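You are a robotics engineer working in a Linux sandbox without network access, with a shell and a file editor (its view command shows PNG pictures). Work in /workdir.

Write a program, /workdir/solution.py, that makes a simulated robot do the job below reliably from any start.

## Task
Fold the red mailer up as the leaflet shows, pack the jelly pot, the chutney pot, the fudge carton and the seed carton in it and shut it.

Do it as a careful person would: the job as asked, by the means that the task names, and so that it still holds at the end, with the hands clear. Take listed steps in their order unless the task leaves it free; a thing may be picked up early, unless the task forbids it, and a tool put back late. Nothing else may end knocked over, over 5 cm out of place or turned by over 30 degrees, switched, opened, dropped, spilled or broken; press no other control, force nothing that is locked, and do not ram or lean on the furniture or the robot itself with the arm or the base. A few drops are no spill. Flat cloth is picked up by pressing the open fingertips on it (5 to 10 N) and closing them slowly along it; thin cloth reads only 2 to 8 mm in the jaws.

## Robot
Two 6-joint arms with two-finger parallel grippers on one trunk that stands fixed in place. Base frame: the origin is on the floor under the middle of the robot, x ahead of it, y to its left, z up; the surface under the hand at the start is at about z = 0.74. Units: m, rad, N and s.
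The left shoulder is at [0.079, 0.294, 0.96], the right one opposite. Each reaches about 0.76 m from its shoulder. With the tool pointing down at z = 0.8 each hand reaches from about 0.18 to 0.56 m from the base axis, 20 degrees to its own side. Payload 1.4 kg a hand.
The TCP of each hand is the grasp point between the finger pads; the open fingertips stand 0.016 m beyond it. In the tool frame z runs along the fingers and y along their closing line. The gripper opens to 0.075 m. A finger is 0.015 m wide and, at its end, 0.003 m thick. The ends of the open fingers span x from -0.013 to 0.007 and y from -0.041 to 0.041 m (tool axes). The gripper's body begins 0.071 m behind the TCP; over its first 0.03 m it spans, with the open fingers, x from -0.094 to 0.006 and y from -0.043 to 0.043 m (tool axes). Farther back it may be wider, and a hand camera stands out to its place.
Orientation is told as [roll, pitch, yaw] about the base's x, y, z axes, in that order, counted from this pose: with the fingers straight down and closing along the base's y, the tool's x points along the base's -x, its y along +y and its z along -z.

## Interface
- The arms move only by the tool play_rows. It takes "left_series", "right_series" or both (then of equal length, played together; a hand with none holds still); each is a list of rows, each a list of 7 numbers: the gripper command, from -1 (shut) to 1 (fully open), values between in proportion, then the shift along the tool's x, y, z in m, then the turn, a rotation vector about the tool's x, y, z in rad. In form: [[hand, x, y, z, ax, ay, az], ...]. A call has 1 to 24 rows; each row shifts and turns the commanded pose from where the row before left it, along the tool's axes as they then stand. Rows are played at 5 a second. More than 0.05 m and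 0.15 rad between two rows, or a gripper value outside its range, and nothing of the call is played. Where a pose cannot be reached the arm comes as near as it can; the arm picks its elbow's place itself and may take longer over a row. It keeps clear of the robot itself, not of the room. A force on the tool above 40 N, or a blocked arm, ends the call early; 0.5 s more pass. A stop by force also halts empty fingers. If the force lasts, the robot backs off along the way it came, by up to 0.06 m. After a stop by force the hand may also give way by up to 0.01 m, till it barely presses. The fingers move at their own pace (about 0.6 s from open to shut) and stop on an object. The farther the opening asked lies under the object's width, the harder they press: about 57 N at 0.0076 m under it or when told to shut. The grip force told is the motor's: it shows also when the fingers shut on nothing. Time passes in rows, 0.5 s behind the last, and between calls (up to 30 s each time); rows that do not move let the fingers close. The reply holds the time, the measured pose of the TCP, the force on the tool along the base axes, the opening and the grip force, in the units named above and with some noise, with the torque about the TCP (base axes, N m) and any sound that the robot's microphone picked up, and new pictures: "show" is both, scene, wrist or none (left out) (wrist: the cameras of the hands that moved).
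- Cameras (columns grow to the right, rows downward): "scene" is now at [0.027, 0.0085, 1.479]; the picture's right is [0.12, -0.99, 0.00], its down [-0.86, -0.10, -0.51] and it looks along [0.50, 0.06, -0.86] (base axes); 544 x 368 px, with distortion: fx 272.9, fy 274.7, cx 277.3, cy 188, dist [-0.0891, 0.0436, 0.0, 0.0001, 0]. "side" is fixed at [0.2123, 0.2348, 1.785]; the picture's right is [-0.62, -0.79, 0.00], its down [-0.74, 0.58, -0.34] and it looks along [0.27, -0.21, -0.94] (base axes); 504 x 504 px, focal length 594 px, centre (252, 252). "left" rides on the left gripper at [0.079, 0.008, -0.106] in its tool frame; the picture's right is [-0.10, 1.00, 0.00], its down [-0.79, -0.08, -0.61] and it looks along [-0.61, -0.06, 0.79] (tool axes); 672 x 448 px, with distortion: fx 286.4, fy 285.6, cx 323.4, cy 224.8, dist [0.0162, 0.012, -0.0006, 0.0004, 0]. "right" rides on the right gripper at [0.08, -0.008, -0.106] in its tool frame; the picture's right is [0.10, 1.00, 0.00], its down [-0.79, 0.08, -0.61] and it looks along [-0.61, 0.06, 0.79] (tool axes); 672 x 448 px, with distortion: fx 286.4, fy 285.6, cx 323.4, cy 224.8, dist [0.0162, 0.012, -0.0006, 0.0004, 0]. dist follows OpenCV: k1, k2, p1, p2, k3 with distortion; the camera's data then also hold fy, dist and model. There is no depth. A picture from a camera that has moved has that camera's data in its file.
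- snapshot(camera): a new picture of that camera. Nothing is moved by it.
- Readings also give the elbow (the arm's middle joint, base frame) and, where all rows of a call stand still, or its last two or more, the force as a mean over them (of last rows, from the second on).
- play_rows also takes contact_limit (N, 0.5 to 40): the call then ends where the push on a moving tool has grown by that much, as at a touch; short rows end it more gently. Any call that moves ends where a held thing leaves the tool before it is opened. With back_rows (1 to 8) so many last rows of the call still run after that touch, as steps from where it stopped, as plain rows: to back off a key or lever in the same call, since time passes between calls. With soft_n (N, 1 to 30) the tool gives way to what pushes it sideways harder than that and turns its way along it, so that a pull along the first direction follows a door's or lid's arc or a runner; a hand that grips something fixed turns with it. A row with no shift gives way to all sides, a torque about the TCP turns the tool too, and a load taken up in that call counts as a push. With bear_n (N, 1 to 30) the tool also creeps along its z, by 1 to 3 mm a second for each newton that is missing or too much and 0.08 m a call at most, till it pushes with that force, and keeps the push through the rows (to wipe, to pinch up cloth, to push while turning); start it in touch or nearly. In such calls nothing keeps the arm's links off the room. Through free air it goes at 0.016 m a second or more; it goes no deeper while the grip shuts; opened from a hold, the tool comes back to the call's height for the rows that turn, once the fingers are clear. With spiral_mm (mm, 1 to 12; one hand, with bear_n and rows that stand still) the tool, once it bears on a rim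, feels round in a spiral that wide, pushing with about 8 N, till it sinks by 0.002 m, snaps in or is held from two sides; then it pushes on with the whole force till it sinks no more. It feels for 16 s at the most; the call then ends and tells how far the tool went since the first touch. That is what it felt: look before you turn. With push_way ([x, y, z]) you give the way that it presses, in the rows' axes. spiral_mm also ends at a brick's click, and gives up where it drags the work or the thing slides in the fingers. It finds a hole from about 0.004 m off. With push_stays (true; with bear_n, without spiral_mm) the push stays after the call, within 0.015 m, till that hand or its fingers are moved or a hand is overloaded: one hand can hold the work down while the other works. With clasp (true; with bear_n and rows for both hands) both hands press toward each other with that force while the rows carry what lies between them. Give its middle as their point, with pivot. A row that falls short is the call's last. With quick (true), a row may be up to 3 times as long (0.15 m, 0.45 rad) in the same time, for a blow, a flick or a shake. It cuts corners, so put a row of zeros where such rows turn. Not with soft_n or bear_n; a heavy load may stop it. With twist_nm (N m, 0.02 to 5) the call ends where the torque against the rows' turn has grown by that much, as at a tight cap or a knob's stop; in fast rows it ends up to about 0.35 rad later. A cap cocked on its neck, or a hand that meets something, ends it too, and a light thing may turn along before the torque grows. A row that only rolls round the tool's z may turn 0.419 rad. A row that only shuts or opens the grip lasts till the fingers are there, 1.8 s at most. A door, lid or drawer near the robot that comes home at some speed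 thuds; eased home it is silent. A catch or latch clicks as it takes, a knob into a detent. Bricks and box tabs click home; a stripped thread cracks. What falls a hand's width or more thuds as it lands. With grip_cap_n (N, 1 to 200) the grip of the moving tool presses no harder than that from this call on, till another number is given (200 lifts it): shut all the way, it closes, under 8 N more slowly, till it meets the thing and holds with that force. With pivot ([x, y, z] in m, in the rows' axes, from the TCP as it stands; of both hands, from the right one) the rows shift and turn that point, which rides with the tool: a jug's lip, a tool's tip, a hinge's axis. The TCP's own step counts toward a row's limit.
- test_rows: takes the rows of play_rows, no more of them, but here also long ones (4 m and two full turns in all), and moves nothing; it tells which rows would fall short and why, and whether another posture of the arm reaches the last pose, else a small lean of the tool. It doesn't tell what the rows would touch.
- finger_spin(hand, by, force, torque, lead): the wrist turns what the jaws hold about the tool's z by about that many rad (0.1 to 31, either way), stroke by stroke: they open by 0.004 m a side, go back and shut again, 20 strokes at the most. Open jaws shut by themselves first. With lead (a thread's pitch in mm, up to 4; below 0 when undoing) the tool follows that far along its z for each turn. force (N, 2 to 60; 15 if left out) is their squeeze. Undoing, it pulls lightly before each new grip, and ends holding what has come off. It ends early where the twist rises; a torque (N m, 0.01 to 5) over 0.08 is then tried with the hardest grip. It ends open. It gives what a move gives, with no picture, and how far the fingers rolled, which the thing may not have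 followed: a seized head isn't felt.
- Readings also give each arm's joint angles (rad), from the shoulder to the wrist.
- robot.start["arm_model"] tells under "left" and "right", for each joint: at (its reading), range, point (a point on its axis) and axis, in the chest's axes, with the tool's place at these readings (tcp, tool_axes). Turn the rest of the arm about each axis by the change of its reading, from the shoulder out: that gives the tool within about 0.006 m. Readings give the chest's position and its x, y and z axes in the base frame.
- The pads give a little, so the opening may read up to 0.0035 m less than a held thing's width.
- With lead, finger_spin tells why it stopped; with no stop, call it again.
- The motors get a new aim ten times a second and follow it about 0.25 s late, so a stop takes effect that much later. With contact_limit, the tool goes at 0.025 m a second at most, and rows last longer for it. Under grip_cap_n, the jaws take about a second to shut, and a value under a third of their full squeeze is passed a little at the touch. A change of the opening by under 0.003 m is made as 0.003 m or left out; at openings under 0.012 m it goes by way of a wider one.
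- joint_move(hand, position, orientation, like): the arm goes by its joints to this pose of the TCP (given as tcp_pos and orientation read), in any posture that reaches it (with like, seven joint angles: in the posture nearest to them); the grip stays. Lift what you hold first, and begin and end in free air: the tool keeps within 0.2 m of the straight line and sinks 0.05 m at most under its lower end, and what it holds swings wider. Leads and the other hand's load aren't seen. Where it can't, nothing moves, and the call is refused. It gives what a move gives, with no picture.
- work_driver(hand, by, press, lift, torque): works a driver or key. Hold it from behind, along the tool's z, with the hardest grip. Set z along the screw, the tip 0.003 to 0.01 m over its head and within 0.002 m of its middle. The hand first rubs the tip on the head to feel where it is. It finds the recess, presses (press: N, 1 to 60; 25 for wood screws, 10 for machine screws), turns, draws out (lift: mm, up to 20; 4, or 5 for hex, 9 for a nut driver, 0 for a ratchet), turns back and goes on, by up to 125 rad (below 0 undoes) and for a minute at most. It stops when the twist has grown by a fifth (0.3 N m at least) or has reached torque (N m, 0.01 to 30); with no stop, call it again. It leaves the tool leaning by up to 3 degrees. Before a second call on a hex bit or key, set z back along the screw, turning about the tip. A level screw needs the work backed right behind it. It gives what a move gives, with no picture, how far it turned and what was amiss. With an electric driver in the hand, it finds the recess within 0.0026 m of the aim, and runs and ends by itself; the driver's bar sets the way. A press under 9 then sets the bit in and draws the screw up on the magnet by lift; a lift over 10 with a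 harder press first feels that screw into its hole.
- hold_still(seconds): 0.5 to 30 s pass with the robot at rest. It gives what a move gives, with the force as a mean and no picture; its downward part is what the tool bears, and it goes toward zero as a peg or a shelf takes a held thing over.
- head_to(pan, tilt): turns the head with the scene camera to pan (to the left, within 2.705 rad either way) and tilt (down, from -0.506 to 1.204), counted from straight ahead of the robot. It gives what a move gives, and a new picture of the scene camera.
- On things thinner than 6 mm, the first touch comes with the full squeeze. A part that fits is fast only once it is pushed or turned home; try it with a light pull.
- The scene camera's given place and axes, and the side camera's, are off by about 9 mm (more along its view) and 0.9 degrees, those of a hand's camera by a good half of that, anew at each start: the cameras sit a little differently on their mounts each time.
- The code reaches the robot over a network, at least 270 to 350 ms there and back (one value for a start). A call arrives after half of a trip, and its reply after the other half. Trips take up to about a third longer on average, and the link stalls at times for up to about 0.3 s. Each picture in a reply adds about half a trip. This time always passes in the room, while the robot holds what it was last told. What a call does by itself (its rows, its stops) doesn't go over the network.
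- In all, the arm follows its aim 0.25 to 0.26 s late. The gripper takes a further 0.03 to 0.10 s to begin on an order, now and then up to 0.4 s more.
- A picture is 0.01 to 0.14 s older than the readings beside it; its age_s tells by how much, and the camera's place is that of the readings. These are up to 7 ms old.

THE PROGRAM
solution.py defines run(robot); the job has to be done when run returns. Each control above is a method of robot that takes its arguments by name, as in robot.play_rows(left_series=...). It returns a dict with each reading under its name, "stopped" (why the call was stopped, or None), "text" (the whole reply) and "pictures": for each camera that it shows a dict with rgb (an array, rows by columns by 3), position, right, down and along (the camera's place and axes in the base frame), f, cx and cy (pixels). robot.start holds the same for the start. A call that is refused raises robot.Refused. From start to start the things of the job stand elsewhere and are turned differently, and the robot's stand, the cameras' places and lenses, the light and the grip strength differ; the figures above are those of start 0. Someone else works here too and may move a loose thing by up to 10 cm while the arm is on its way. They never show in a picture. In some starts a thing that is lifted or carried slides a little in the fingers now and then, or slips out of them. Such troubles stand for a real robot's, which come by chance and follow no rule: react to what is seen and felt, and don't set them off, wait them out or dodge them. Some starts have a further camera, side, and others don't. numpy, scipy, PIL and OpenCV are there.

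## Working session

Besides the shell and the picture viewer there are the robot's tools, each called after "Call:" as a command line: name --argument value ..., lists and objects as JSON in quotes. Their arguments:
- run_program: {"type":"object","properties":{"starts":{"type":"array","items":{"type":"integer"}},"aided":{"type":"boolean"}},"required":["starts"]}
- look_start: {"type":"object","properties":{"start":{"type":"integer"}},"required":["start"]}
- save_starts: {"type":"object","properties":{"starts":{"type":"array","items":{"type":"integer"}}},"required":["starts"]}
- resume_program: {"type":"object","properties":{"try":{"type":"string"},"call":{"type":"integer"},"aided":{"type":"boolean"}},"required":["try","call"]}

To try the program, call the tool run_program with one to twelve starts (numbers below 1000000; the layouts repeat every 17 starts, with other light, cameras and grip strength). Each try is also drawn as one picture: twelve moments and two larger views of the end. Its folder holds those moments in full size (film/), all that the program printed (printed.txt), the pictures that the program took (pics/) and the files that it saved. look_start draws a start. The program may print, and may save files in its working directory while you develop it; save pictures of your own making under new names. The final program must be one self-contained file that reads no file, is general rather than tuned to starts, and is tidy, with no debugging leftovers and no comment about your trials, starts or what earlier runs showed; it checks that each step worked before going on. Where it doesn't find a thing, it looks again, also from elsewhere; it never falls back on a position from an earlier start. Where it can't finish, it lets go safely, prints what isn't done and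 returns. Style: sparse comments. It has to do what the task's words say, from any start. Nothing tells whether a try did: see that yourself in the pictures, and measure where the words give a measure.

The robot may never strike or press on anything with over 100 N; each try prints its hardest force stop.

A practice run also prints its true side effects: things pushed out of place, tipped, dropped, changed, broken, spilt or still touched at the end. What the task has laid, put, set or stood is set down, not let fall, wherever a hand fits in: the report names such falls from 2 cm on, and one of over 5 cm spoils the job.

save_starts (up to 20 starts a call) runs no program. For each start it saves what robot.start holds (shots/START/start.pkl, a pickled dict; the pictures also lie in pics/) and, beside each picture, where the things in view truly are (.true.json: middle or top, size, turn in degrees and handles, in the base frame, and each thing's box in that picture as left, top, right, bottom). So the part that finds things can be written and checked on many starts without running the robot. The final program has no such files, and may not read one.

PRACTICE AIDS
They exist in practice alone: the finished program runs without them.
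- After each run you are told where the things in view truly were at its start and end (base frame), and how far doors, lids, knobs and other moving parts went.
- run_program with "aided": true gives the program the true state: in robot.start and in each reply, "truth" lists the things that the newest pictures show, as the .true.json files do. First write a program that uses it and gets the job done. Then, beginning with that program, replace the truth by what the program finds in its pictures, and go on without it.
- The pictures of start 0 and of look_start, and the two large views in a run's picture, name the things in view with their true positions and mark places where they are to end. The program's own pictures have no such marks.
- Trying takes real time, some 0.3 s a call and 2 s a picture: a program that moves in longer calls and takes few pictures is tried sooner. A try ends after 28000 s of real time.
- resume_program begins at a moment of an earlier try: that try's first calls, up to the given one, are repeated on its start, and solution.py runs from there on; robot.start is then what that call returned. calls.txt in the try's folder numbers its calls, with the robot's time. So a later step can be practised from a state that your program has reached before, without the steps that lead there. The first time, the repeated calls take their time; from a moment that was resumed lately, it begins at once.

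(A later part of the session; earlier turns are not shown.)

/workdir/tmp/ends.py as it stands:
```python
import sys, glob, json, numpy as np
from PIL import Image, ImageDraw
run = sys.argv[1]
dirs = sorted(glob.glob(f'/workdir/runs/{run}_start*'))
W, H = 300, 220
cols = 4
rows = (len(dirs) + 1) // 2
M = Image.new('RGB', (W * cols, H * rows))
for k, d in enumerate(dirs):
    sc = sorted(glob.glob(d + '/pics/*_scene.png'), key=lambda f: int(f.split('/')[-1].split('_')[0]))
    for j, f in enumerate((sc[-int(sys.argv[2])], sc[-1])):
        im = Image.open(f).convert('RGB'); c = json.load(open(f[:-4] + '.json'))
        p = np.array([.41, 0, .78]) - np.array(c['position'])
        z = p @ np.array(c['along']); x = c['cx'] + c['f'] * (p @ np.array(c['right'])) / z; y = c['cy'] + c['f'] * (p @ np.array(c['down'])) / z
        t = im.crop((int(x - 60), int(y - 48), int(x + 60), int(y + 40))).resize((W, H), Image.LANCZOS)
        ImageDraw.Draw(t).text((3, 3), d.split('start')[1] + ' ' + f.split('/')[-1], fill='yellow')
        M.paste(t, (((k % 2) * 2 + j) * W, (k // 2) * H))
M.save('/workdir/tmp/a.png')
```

View /workdir/runs/101_start389/film.png

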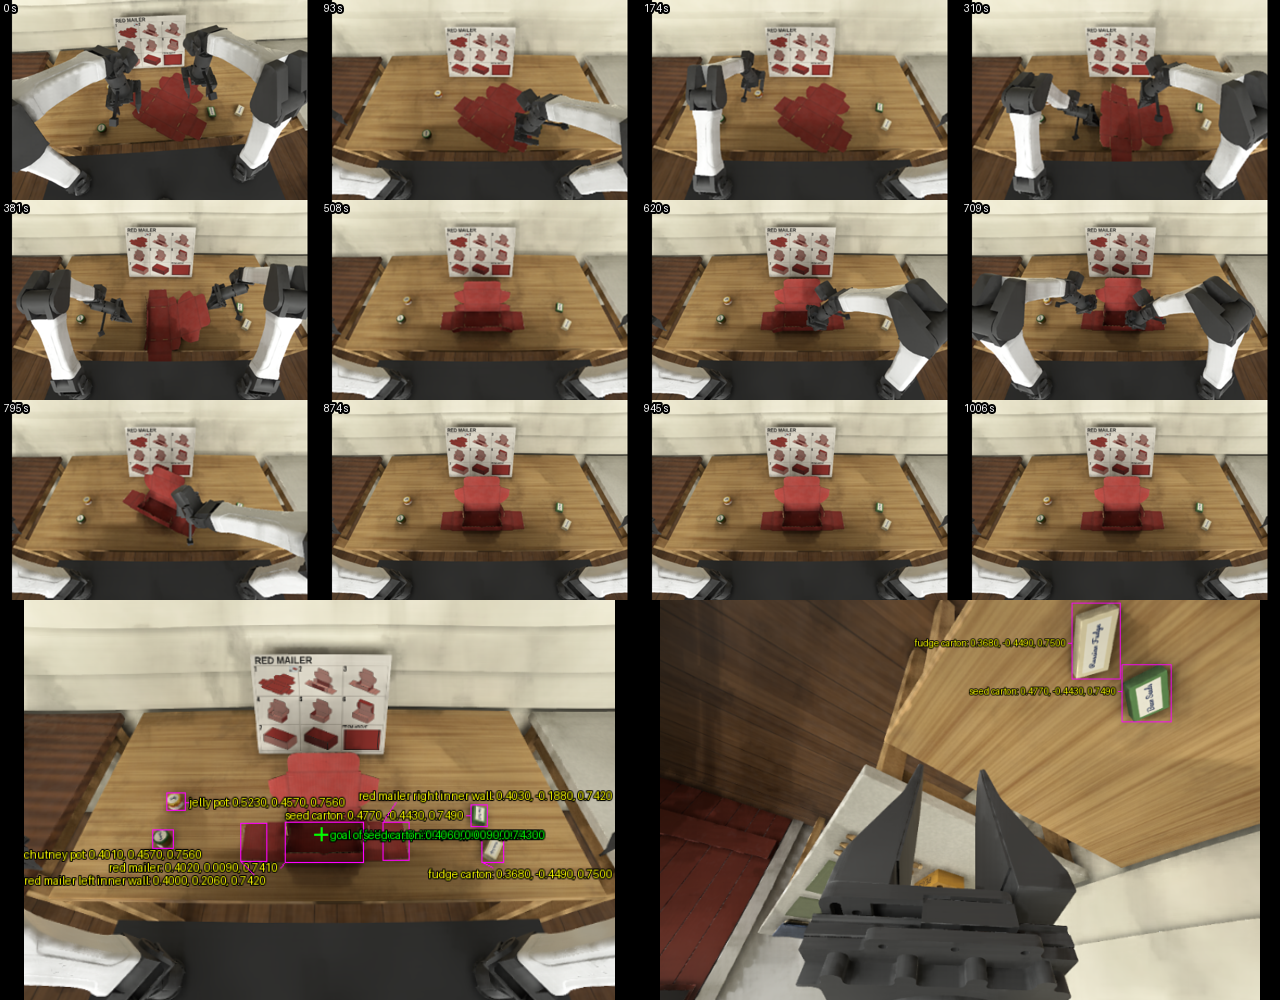

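```bash
cd /workdir/runs/101_start389/pics && python3 /workdir/mont.py /workdir/tmp/a.png 4 1.6 $(for f in 423 431 438 445 459 465 477 533; do echo ${f}_scene.png:170,80,370,250; done) && python3 /workdir/mont.py /workdir/tmp/b.png 3 .62 432_right.png 439_right.png 446_left.png 447_right.png 466_right.png 424_left.png; cat /workdir/src/track.py
```

```text
def hand_hulls(p, R, gap):
    """Convex pieces that cover a gripper with its camera."""
    out = []
    for s in (-1, 1):
        rings = [[(x, s * (gap / 2 + y), z) for x in xs for y in (0, thick)] for xs, thick, z in
                 (((.006, -.005), .003, .016), ((.006, -.028), .008, -.008), ((.006, -.075), .028, -.06))]
        out += [rings[0] + rings[1], rings[1] + rings[2]]
    wide = max(.045, gap / 2 + .028)
    for xs, ys, zs in (((-.1, .008), (-wide, wide), (-.092, -.056)), ((-.075, -.013), (-.031, .031), (-.2, -.09)),
                       ((.07, .105), (-.022, .022), (-.135, -.1)), ((-.02, .08), (-.012, .012), (-.14, -.118))):
        out.append([(x, y, z) for x in xs for y in ys for z in zs])
    return [p + np.array(h) @ R.T for h in out]


def arm_hulls(hand, q):
    links = fk(hand, q, True)[2]
    ball = np.array([(x, y, z) for x in (-1, 0, 1) for y in (-1, 0, 1) for z in (-1, 0, 1) if x or y or z], float)
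    ball /= np.linalg.norm(ball, axis=1, keepdims=True)
    return [np.r_[links[i][0] + ball * r, links[j][0] + ball * r] for i, j, r in ((1, 2, .06), (2, 3, .065), (3, 4, .058), (4, 6, .045))]


def redness(c):
    return np.log((c[..., 0] + 6) / (c[..., 1] + 6))


class View:
    """A picture, with its camera's true place p and axes R."""

    def __init__(self, name, pic, arms):
        self.name, self.rgb = name, np.asarray(pic['rgb'])
        self.img = cv2.GaussianBlur(self.rgb.astype(np.float32), (0, 0), .6)
        self.h, self.w = self.rgb.shape[:2]
        self.f = vec(pic['f'], pic.get('fy', pic['f']))
        self.c = vec(pic['cx'], pic['cy']) - .5
        self.k = np.array(pic.get('dist', np.zeros(5)), float)
        self.arms = {h: (arms.joints(h), arms.opening(h)) for h in SIDE}
        p, R = np.array(pic['position'], float), Rot.from_matrix(np.c_[pic['right'], pic['down'], pic['along']]).as_matrix()
        o, A = arms.reading(name) if name in SIDE else (0, np.eye(3))
        self.told = A.T @ (p - o), A.T @ R
        self.refresh()

    def mount(self, off):
        p, R = self.told
        return p + R @ off[:3], R @ rotv(off[3:6])

    def camera(self, off):
        p, R = self.mount(off)
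        o, A = fk(self.name, self.arms[self.name][0], off=off) if self.name in SIDE else (0, np.eye(3))
        return o + A @ p, A @ R

    def refresh(self):
        """Places the camera, and marks as blind what the robot hides."""
        self.p, self.R = self.camera(OFF[self.name])
        mask = np.zeros((self.h, self.w), np.uint8)
        for hand, (q, gap) in self.arms.items():
            hulls = hand_hulls(*fk(hand, q), gap)
            for hull in hulls[:5] if hand == self.name else hulls + arm_hulls(hand, q):
                Q = (hull - self.p) @ self.R
                if (Q[:, 2] > .02).sum() > 2:
                    px = np.clip(self.pixels(Q[Q[:, 2] > .02]), -3000, 3000)
                    cv2.fillConvexPoly(mask, cv2.convexHull(px.astype(np.int32)), 1)
        self.blind = cv2.dilate(mask, np.ones((9, 9), np.uint8))

    def pixels(self, Q):
        xy = Q[..., :2] / np.maximum(Q[..., 2:], 1e-3)
        r2 = np.minimum((xy ** 2).sum(-1, keepdims=True), 3.)
        k1, k2, p1, p2, k3 = self.k
        tang = 2 * xy * (xy @ vec(p2, p1))[..., None] + r2 * vec(p2, p1)
        return (xy * (1 + r2 * (k1 + r2 * (k2 + r2 * k3))) + tang) * self.f + self.c

    def project(self, P):
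        return self.pixels((P - self.p) @ self.R)

    def sample(self, px, img=None):
        grid = px.astype(np.float32).reshape(len(px), -1, 2)
        img = self.img if img is None else img
        out = cv2.remap(img, grid, None, cv2.INTER_LINEAR, borderMode=cv2.BORDER_CONSTANT, borderValue=(1, 1, 1))
        return out.reshape(px.shape[:-1] + img.shape[2:])

    def sees(self, px):
        return self.sample(px, self.blind) == 0


def visible_edges(view, m, panels):
    """The edge points that the view shows: panel, place on the blank, pixel, normal, pixels between points,
    and whether more card lies behind."""
    F, eye, bend = frames(m.ang), m.local(view.p), np.r_[0, [m.ang[n] for n in NAMES[1:]]][EDGE_HINGE]
    k = np.flatnonzero(panels[EDGE_PANEL] & ((EDGE_HINGE == 0) | (np.abs(bend) > 25)))
    panel, out = EDGE_PANEL[k], EDGE_OUT[k]
    up = np.array([(F[n][0].T @ (eye - F[n][1]))[2] > CARD / 2 for n in NAMES])[panel]
    flat = EDGE_AT[k] + CARD * np.outer(up, UP) + out * (.0024 * (.5 - up) * sd(bend[k]))[:, None]
    P, beyond, further = [folded(F, panel, flat + d) for d in (0, .001 * out, .004 * np.cross(UP, out))]
    px = view.project(m.world(P))
    across, along = view.project(m.world(beyond)) - px, view.project(m.world(further)) - px
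    size = np.linalg.norm(along, axis=1) + 1e-9
    n = along[:, ::-1] * (1, -1) / size[:, None]
    width = (n * across).sum(1)
    ok = np.flatnonzero(view.sees(px) & (np.abs(width) > .03 * size) & ((m.world(P) - view.p) @ view.R[:, 2] > .04))
    hit = first_hit(F, eye, beyond[ok], panel[ok])
    ok, backed = ok[hit > .999], np.isfinite(hit[hit > .999])
    return panel[ok], flat[ok], px[ok], (n * np.sign(width)[:, None])[ok], size[ok], backed


def match_edges(view, m, reach, panels):
    """Looks across each visible edge for the end of the red or, with card behind it, for a step in the shade."""
    panel, flat, px, n, size, backed = visible_edges(view, m, panels)
    if not len(panel):
        return None
    s = np.arange(-reach - 4, reach + 4.1, .5)
    col = view.sample(px[:, None] + s[:, None] * n[:, None])
    red, shade = np.cumsum([np.clip((redness(col) - RED) / .25 + .5, 0, 1), np.log(col[..., 0] + 6)], 2)
    i = np.arange(8, len(s) - 8)
    within = (red[:, i - 1] - red[:, i - 7]) / 6
    step = np.abs(shade[:, i + 4] - shade[:, i] - shade[:, i - 1] + shade[:, i - 5]) / 4
    score = within - (red[:, i + 3] - red[:, i]) / 3
    score = np.maximum(score, backed[:, None] * within * .9 * np.tanh(step / .2))
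    near = score * np.exp(-.25 * (s[i] / max(reach, 3)) ** 2)
    k, best = np.arange(len(panel)), near.argmax(1)
    j = i[best]
    a, b = col[k, j - 5], col[k, j + 4]
    mix = ((col[k[:, None], j[:, None] + np.arange(-5, 5)] - b[:, None]) * (a - b)[:, None]).sum(2)
    mix = np.clip(mix / (((a - b) ** 2).sum(1)[:, None] + 1e-6), 0, 1)
    found = px + (s[j] - 2.75 + .5 * mix.sum(1))[:, None] * n
    good = (score[k, best] > .5) & view.sees(found + 3 * n)
    close = (score * np.exp(-.5 * (s[i] / np.clip(size / 2, 1.2, 5)[:, None]) ** 2)).max(1)
    support = (close - .4 - .6 * (1 - within.max(1))) @ np.minimum(size / 4, 1)
    return dict(panel=panel[good], flat=flat[good], px=found[good], n=n[good], tried=panel, support=support)


def support(m, views, panels):
    """How well the pictures bear out the edges of these panels."""
    matches = [match_edges(v, m, 3 if v.name == 'scene' else 8, panels) for v in views]
    return sum(e['support'] for e in matches if e)


ALL = carried_by(['base'])
RED = .6
SURE = .5
APEX = vec(.006, .0012, .016)
OFF_SD = np.r_[.007, .007, .009, np.radians([.6, .6, .6, .7, .5, .6, 2, 2, 2.3]), .007, .005, .003, np.radians([.15, .15, .1])]
JITTER_SD = np.r_[[.0008] * 3, np.radians([.16] * 3)]


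def fingertips(views):
    """The pixels of a hand's two open fingertips: the tops of what stays grey in all its pictures."""
    view, out = views[0], []
    warm = np.mean([v.img[..., 0] - .6 * v.img[..., 2] for v in views], 0)
    for guess in view.pixels((open_tips(view) - view.told[0]) @ view.told[1]):
        corner = guess.astype(int) - (55, 60)
        crop = warm[corner[1]:corner[1] + 130, corner[0]:corner[0] + 110]
        level = np.percentile(crop, (4, 70)).mean()
        fine = cv2.resize(crop, None, fx=4, fy=4, interpolation=cv2.INTER_CUBIC) < level
        parts = cv2.connectedComponents(fine.astype(np.uint8))[1]
        body = parts == np.bincount(parts[-8:][fine[-8:]], minlength=2).argmax()
        top = np.argmax(body.sum(1) >= 8)
        if top < 8 or not 8 < body[top + 24:top + 25].sum() < 80:
            return None
        out.append(corner + (vec(np.nonzero(body[top:top + 12])[1].mean() + .5, top) / 4 - .5))
    return np.array(out)


def open_tips(view):
    return np.array([APEX * (1, s, 1) + (0, s * view.arms[view.name][1] / 2, 0) for s in (-1, 1)])


def fit(m, views, free, reaches=(14, 8, 4, 3), tips=None, panels=ALL):
    """Fits the mailer's free values (name: how far each may be off) to its edges in the views.
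    With tips, each hand's fingertip pixels, it also fits OFF."""
    cameras = [] if tips is None else sorted({v.name for v in views})
    n, k = len(free), len(free) + 18 * len(cameras)
    sigma = np.r_[list(free.values()), np.tile(OFF_SD, len(cameras)), np.tile(JITTER_SD, len(views))]
    x, eye = np.zeros(len(sigma)), np.eye(len(sigma))
    at = {name: np.arange(18) + n + 18 * i for i, name in enumerate(cameras)}
    for name in cameras:
        x[at[name]] = OFF[name]

    def mailer(x):
        return m.moved(**dict(zip(free, x)))

    def aim(i, x):
        v, y = views[i], x[k + 6 * i:k + 6 * i + 6]
        p, R = v.camera(x[at[v.name]] if cameras else OFF[v.name])
        return p + R @ (y[:3] - np.cross(y[3:], (0, 0, .14))), R @ rotv(y[3:])

    def miss(v, e, P, p, R):
        return ((v.pixels((P - p) @ R) - e['px']) * e['n']).sum(1)

    def tip_miss(v, x):
        p, R = v.mount(x[at[v.name]])
        return (v.pixels((open_tips(v) - p) @ R) - tips[v.name]).ravel()

    for reach in reaches:
        for i, v in enumerate(views):
            if cameras:
                OFF[v.name][:] = x[at[v.name]]
                v.refresh()
            v.p, v.R = aim(i, x)
            v.edges = match_edges(v, mailer(x), reach, panels)
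        for scale in (reach / 2, reach / 4, max(reach / 8, .6)):
            H, g = np.diag(1 / sigma ** 2), x / sigma ** 2
            shapes = [(s, frames(s.ang)) for s in [mailer(x)] + [mailer(x + eye[j] * sigma[j] * 1e-3) for j in range(n)]]
            for i, v in enumerate(views):
                if v.edges and len(v.edges['px']):
                    e, own = v.edges, np.r_[at.get(v.name, []), k + 6 * i + np.arange(6)].astype(int)
                    P, *others = [s.world(folded(F, e['panel'], e['flat'])) for s, F in shapes]
                    here = aim(i, x)
                    r = e['miss'] = miss(v, e, P, *here)
                    J = [miss(v, e, Q, *here) for Q in others] + [miss(v, e, P, *aim(i, x + eye[j] * sigma[j] * 1e-3)) for j in own]
                    own = np.r_[np.arange(n), own]
                    J = (np.array(J) - r).T / (sigma[own] * 1e-3)
                    w = 1 / (1 + (r / scale) ** 2) ** 2 / max(2 * scale, 2.5) ** 2
                    H[np.ix_(own, own)] += J.T @ (J * w[:, None])
                    g[own] += J.T @ (r * w)
            for name in tips or ():
                v, own = next(v for v in views if v.name == name), at[name]
                r = tip_miss(v, x)
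                J = (np.array([tip_miss(v, x + eye[j] * sigma[j] * 1e-3) for j in own]) - r).T / (sigma[own] * 1e-3)
                H[np.ix_(own, own)] += J.T @ J / 1.2 ** 2
                g[own] += J.T @ r / 1.2 ** 2
            x = x - np.linalg.solve(H, g)
    for name in cameras:
        OFF[name][:] = x[at[name]]
    out = mailer(x)
    out.spread = dict(zip(free, np.sqrt(np.diag(np.linalg.inv(H)))))
    out.hits, out.tried = np.zeros(len(NAMES)), np.zeros(len(NAMES))
    for i, v in enumerate(views):
        v.jitter = x[k + 6 * i:k + 6 * i + 6]  #D
        if v.edges and len(v.edges['px']):
            out.hits += np.bincount(v.edges['panel'][np.abs(v.edges['miss']) < 1.5], minlength=len(NAMES))
            out.tried += np.bincount(v.edges['tried'], minlength=len(NAMES))
    out.share = out.hits.sum() / max(out.tried.sum(), 100)
    return out


def top_view(view, xs, ys, z):
    """The picture laid on a level, rows along x and columns along y, and where it shows that level."""
    px = view.project(np.stack(np.broadcast_arrays(xs[:, None], ys, z), -1))
    return view.sample(px), view.sees(px)


def find_blank(view, cell=.005):
    xs, ys = np.arange(-.1, .95, cell), np.arange(-.65, .65, cell)
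    colour, seen = top_view(view, xs, ys, TABLE + CARD)
    red = (np.where(redness(colour) > RED, 1, -1) * seen).astype(np.float32)
    best, half = (0, None), int(.32 / cell)
    for yaw in range(-180, 180, 4):
        shape = np.zeros((2 * half + 1,) * 2, np.uint8)
        for *_, poly in PANELS.values():
            cv2.fillPoly(shape, [np.round((poly @ rz(yaw)[:2, :2].T)[:, ::-1] / cell + half).astype(np.int32)], 1)
        weights = 2. * shape - cv2.dilate(shape, np.ones((9, 9), np.uint8))
        _, score, _, (j, i) = cv2.minMaxLoc(cv2.matchTemplate(red, weights.astype(np.float32), cv2.TM_CCORR))
        if score / np.abs(weights).sum() > best[0]:
            best = score / np.abs(weights).sum(), Mailer((xs[i + half], ys[j + half], TABLE), yaw)
    return best[1] if best[0] > .45 else None


def adjust(m, views, before, expected, known):
    """Seeks the hinges that were worked on between where they stood and where they should stand, then fits all."""
    moved = carried_by(expected)
    if expected:
        m = max((m.moved(**{n: f * (before[n] - a) for n, a in expected.items()}) for f in np.arange(0, 1.01, .1)),
                key=lambda m: support(m, views, moved))
    for name in [name for name in expected if 'top' not in name]:
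        panels, low, high = carried_by([name]), *sorted((before[name], expected[name]))
        turns = np.arange(low - 15, min(high + 20, 94 if name in ('front', 'back') else 125), 2 if panels.sum() > 3 else 4) - m.ang[name]
        m = max((m.moved(**{name: t}) for t in turns),
                key=lambda m: support(m, views, panels) - 3 * np.tanh(abs(m.ang[name] - expected[name]) / 35))
    free = {name: 5 if name in expected or abs(a) > 3 else .7 for name, a in m.ang.items()
            if name in expected or name not in known}
    m = fit(m, views, dict(x=.01, y=.01, yaw=3, **free), (9, 5, 3))
    m.support = support(m, views, ALL)
    return m


def track(m, views, guesses, known):
    """The mailer as the views show it, from how it was and from guesses of what its hinges stand at now.
    It is sought all round if it isn't about where it was."""
    def placed(angles, shift=(), loose=1):
        moved = carried_by(angles)
        guess = Mailer(m.o, m.yaw, {**m.ang, **angles}).moved(*shift)
        return fit(guess, views[:1], dict(x=.01 * loose, y=.01 * loose, yaw=4 * loose), (12, 8, 4)[loose == 1:],
                   panels=ALL if moved.sum() > 8 else ~moved)

    def settled(guess, angles):
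        for _ in range(3):
            out = adjust(guess, views, m.ang, angles, known)
            if np.linalg.norm(out.o - guess.o) < .005:
                break
            guess = Mailer(out.o, out.yaw, guess.ang)
        return out

    def merit(f):
        moved = np.linalg.norm(f.o - m.o)
        return f.support - 150 * moved - 12 * (moved > .012 and f.share < .4)

    found = [settled(placed(angles), angles) for angles in guesses]
    grid = np.arange(-.09, .1, .03)
    for turns, enough in (((0,), SURE), ((-40, -20, 20, 40), .35)):
        for angles in guesses if max(f.share for f in found) < enough else ():
            others = [placed(angles, (x, y, turn), 3) for x in grid for y in grid for turn in turns]
            others.sort(key=lambda o: -support(o, views[:1], ALL))
            others = [o for k, o in enumerate(others) if all(np.linalg.norm(o.o - p.o) > .006 for p in others[:k])]
            found += [settled(o, angles) for o in others[:3]]
    return max(found, key=merit)
```

View /workdir/tmp/a.png

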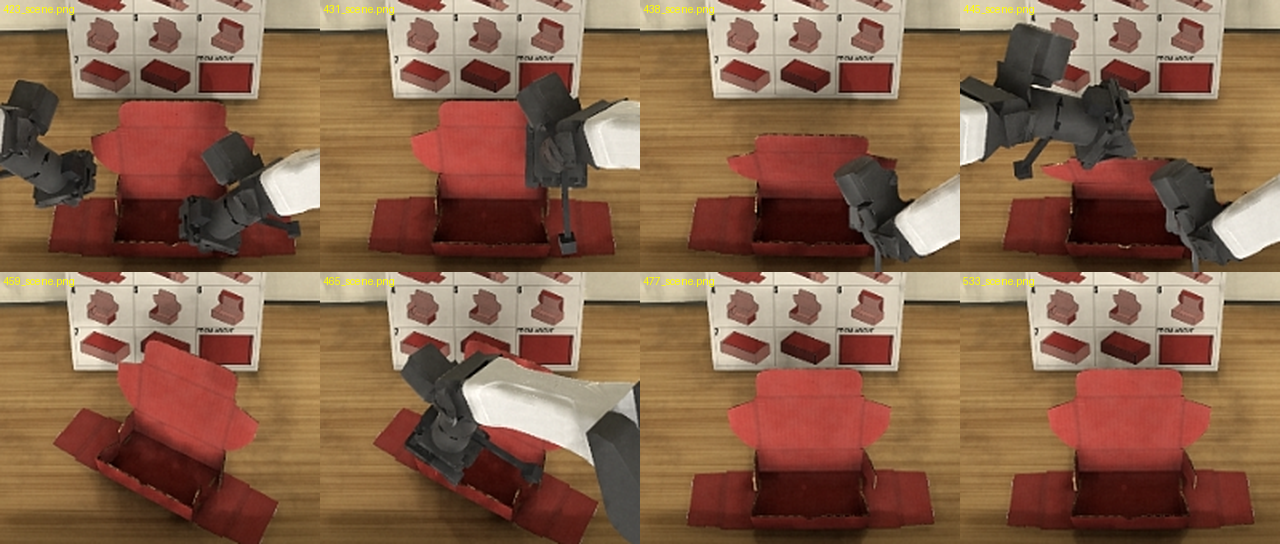

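View /workdir/tmp/b.png

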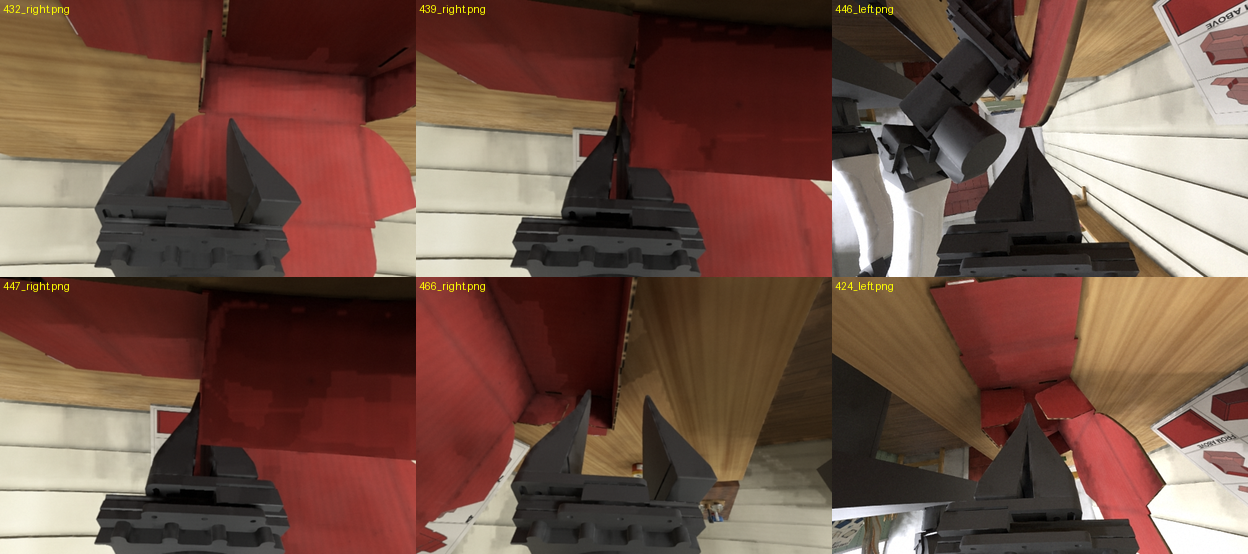

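```bash
cd /workdir && python3 tmp/ends.py 101 9 && wc -l src/*.py && cat src/fold.py
```

```text
   129 src/debug.py
    90 src/drag.py
   195 src/fold.py
   172 src/goods.py
   187 src/job.py
   128 src/kin.py
   165 src/lid.py
    17 src/main.py
   125 src/model.py
   145 src/motion.py
    43 src/pack.py
   125 src/plan.py
   131 src/scene.py
   306 src/track.py
   305 src/walls.py
    84 src/xlib.py
  2347 total


def behind(out, hinge, r, angle, off=0.):
    """A point at r from a hinge of the base, off behind a wall that stands at this angle."""
    return out * (hinge + r * cd(angle) + off * sd(angle)) + UP * (CARD / 2 + r * sd(angle) - off * cd(angle))


def springing(stages):
    """The stages of a stroke that the flap may follow as it springs back."""
    return [stage for stage in stages if stage[0] > stages[-1][0] / 2 - 22]


class Folding(Dragging):
    """Raises the front and back walls while the blank lies crosswise."""

    def crosswise(self):
        """The hand at the front wall, the hand at the lid, and the way to the robot in the mailer's frame."""
        return ('right', 'left', -U) if cd(self.box.yaw) > 0 else ('left', 'right', U)

    def pad(self, out, side, tip, tilt, gap=.07, forward=0, finger=1):
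        """The open hand with its outer (1) or inner (-1) fingertip at tip."""
        along = leaning(out, tilt) * cd(forward) - side * sd(forward)
        return (*self.pose(tip + finger * (UP * sd(tilt) - out * cd(tilt)) * gap / 2, along, side), gap)

    def pushing(self, hand, pose, tip, force):
        """The command for a pose in which the hand pushes at tip with that force, both in the mailer's frame."""
        return (*loaded(hand, *pose[:2], self.box.world(tip), self.box.R @ force), *pose[2:])

    def finger(self, hand, tip, along, camera, force=0 * U):
        return self.pushing(hand, (*self.pose(tip, along, camera), 0), tip, force)

    def press(self, hand, tip, along, camera, force=17, high=.04):
        """Holds the mailer down with a shut hand."""
        a = self.arms
        self.approach(hand, lambda: self.finger(hand, tip + UP * high, along, camera))
        a.move(hand, self.pose(tip + UP * (high - .025), along, camera))
        a.settle(hand)
        self.holds[hand] = 'base'
        a.move(hand, self.pose(tip, along, camera), self.finger(hand, tip, along, camera, -UP * force), step=.01)
        say(self, 'press', [hand])  #D

    def on_panel(self, name, point, **angles):
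        """Where a point of the flat blank is with hinges at these angles, and its panel's turn."""
        R, shift = frames({**self.box.ang, **self.known, **angles})[name]
        return R @ np.asarray(point, float) + shift, R

    def at_flap(self, hand, name, at, angle, along, camera):
        """The shut hand behind the point `at` of a flap that stands at this angle."""
        return self.finger(hand, self.on_panel(name, (*at, -.0035), **{name: angle})[0], along, camera)

    def push_flap(self, hand, name, at, force, stages, harder=0.):
        """Folds a flap through stages (angle, fingers, camera) with about that force, and that much harder at the end.
        It pushes more where the hand falls behind. Returns how hard the flap pushed back at each angle."""
        a, m, extra, felt = self.arms, self.box, np.zeros(3), {}
        for k, (angle, *turn) in enumerate(stages + stages[-1:] * (2 if harder else 1)):
            tip, R = self.on_panel(name, (*at, -.0035), **{name: angle})
            bent = np.clip((angle - m.ang[name]) / (12 + max(0, m.ang[name]) / 2), 0, 1)
            a.move(hand, self.finger(hand, tip, *turn, R[:, 2] * (force * bent + harder * (k >= len(stages))) + extra), step=.012)
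            say(self, f'{name} {angle:.0f} {np.round(tip * 1e3)}', [hand])  #D
            extra += .8 * a.lacking(hand, m.world(tip)) @ m.R * (bent > 0)
            extra *= min(1, (force + 1.5) / (np.linalg.norm(extra) + 1e-9))
            felt[angle] = a.push(hand) @ m.R @ R[:, 2]
        return felt

    def bend(self, hand, name, at, force, stages, seconds, harder=0.):
        """Overfolds a flap, lets the crease take a set, and backs off as the flap springs back."""
        felt = self.push_flap(hand, name, at, force, stages, harder)
        self.wait(seconds)
        say(self, 'held', [hand])  #D
        self.arms.move(hand, *[self.at_flap(hand, name, at, *stage) for stage in springing(stages)[::-1]], step=.02)
        return felt

    def fold(self, name, least, act, expected):
        self.until(lambda: self.box.ang[name] > least, act, f'the fold "{name}" does not stay', expected)

    def prise(self):
        """Lifts the lid by friction on its far edge till its creases keep it off the table. True if it held."""
        a, (_, hand, near) = self.arms, self.crosswise()

        def at(beyond, angle, up, along=0., down=0.):
            tip = behind(V, .059, .2255 + beyond, angle, CARD / 2) + UP * up
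            force = -along * (V * cd(angle) + UP * sd(angle)) - down * UP
            return self.pushing(hand, self.pad(V, near, tip, 11 - 1.2 * angle), tip, force)

        self.travel(hand, at(.012, 0, .04))
        a.move(hand, at(.012, 0, .012))
        a.settle(hand)
        a.move(hand, *[at(.012, 0, 0, down=3)] * 2, step=.006)
        floor = self.box.local(a.point(hand))[2] - .035 * sd(11)
        a.move(hand, at(-.012, 0, floor, down=3.2), at(-.005, 0, floor, along=6, down=3.2), step=.006)
        say(self, 'push', [hand])  #D
        a.move(hand, *[at(-.005, x, 0, along=6) for x in np.linspace(0, 32, 9)], step=.012)
        say(self, 'up', [hand])  #D
        self.wait(3)
        held = a.push(hand) @ self.box.R @ V < -2.5
        a.move(hand, at(.025, 32, 0), step=.02)
        self.look(dict(lid=6 if held else 1))
        say(self, 'prised', [hand])  #D
        return held

    def raise_lid(self):
        a, (f, b, near) = self.arms, self.crosswise()
        self.press(f, vec(0, -.025, CARD), leaning(-V, 47), near)
        self.look()
        if not any(self.prise() for _ in range(4)):
            raise Mishap('the lid does not come off the table')
        self.travel(b, self.pad(V, near, V * .31 + UP * .04, 48))
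        a.move(b, self.pad(V, near, V * .303 + UP * .012, 48))
        a.settle(b)
        a.move(b, *[self.pad(V, near, vec(0, v, .004), 48) for v in (.303, .25)], step=.008)
        say(self, 'under', [b])  #D
        arc = [self.pad(V, near, behind(V, .059, .19, x, .003), min(48, 98 - .8 * x)) for x in range(10, 91, 10)]
        a.move(b, *arc, step=.025)
        self.wait(4)
        say(self, 'raised', [b])  #D
        a.move(b, *arc[:3:-1], self.pad(V, near, behind(V, .059, .26, 45), 45), step=.025)
        self.let_go(f, .03)

    def see_saw(self):
        """Tips the blank by its lid to get a finger under the front wall."""
        a, (f, b, near) = self.arms, self.crosswise()

        def on_lid(angle):
            return self.finger(b, behind(V, .059, .15, angle, -.005), leaning(V, 25) - .2 * near, near)

        def low(v, z):
            return self.finger(f, near * .022 + vec(0, v, z), leaning(-V, 55), near)

        self.travel(f, low(-.15, .03))
        a.move(f, low(-.15, .012))
        self.travel(b, on_lid(self.box.ang['back'] + 40))
        a.move(b, *[on_lid(x) for x in (60, 45, 30, 15)], step=.015)
        say(self, 'tipped')  #D
        a.move(f, low(-.085, .008), step=.015)
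        a.move(b, *[on_lid(x) for x in (30, 50, 75)], step=.015)
        self.look(dict(front=28))

    def front_wall(self):
        a, (f, b, near) = self.arms, self.crosswise()
        turn, u = (leaning(-V, 55), near), .022 * near[0]
        if self.box.ang['front'] < 30:
            self.see_saw()
        else:
            self.travel(f, self.at_flap(f, 'front', (u, -.14), 20, *turn))
        self.press(b, vec(u, .005, CARD), leaning(V, 25) - .15 * near, near, 15, .06)
        self.look(dict(front=max(30, self.box.ang['front'])))
        if self.box.ang['front'] < 12:
            raise Mishap('the finger is not under the front wall')
        a.move(f, self.at_flap(f, 'front', (u, -.104), 18, *turn), step=.012)
        self.bend(f, 'front', (u, -.104), 5.3, [(x, *turn) for x in (35, 52, 69, 86, 103, 121, 138, 152)], 15, harder=4)
        a.move(f, self.at_flap(f, 'front', (u, -.15), 40, *turn))
        self.let_go(b, .09)

    def behind_lid(self, *angles):
        return [(x, leaning(V, np.clip(125 - .8 * x, 15, 55)), self.crosswise()[2]) for x in angles]

    def under_lid(self, r, angle):
        return self.at_flap(self.crosswise()[1], 'back', (0, .059 + r), *self.behind_lid(angle)[0])

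    def raise_back_wall(self):
        a, (f, b, near) = self.arms, self.crosswise()
        self.travel(b, self.under_lid(.265, 9))
        a.move(b, self.under_lid(.26, 5.5), step=.01)
        a.settle(b)
        a.move(b, *[self.under_lid(*x) for x in ((.255, 4), (.245, 3.7), (.23, 4), (.2, 5), (.2, 20), (.2, 38))], step=.02)
        self.look()
        self.press(f, vec(0, .01, CARD), leaning(-V, 25) - .15 * near, near, 14, .06)
        self.look()
        a.move(b, *[self.under_lid(*x) for x in ((.2, 43), (.2, 58), (.195, 72), (.14, 72), (.1, 70))], step=.02)
        say(self, 'under', [b])  #D
        self.bend(b, 'back', (0, .149), 2.4, self.behind_lid(78, 92, 104), 3)
        a.move(b, self.under_lid(.1, 55), self.under_lid(.11, 35), step=.02)
        self.let_go(f, .08)

    def back_wall(self):
        """Overfolds the back wall, with the other hand as a stop at the front."""
        a, (f, b, near) = self.arms, self.crosswise()

        def block(v, z, force=0):
            return self.finger(f, near * .022 + vec(0, v, z), leaning(-V, 55), near, -UP * force)

        self.travel(b, self.under_lid(.11, 35))
        self.approach(f, lambda: block(-.095, .02))
        a.move(f, block(-.066, .01))
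        a.settle(f)
        a.move(f, block(-.066, .002), block(-.066, .002, 6), step=.008)
        say(self, 'block')  #D
        self.bend(b, 'back', (0, .117), 3.8, self.behind_lid(55, 72, 89, 106, 126, 148), 15)
        a.play({b: [self.under_lid(.11, 50)], f: [block(-.07, .012), block(-.12, .04)]})

    def end_walls(self):
        self.fold('back', 26, self.raise_lid, dict(back=33, lid=10))
        self.fold('front', 80, self.front_wall, dict(front=87, fearL=-14, fearR=-14))
        self.fold('back', 43, self.raise_back_wall, dict(back=50))
        self.fold('back', 77, self.back_wall, dict(back=83, lid=8))
```

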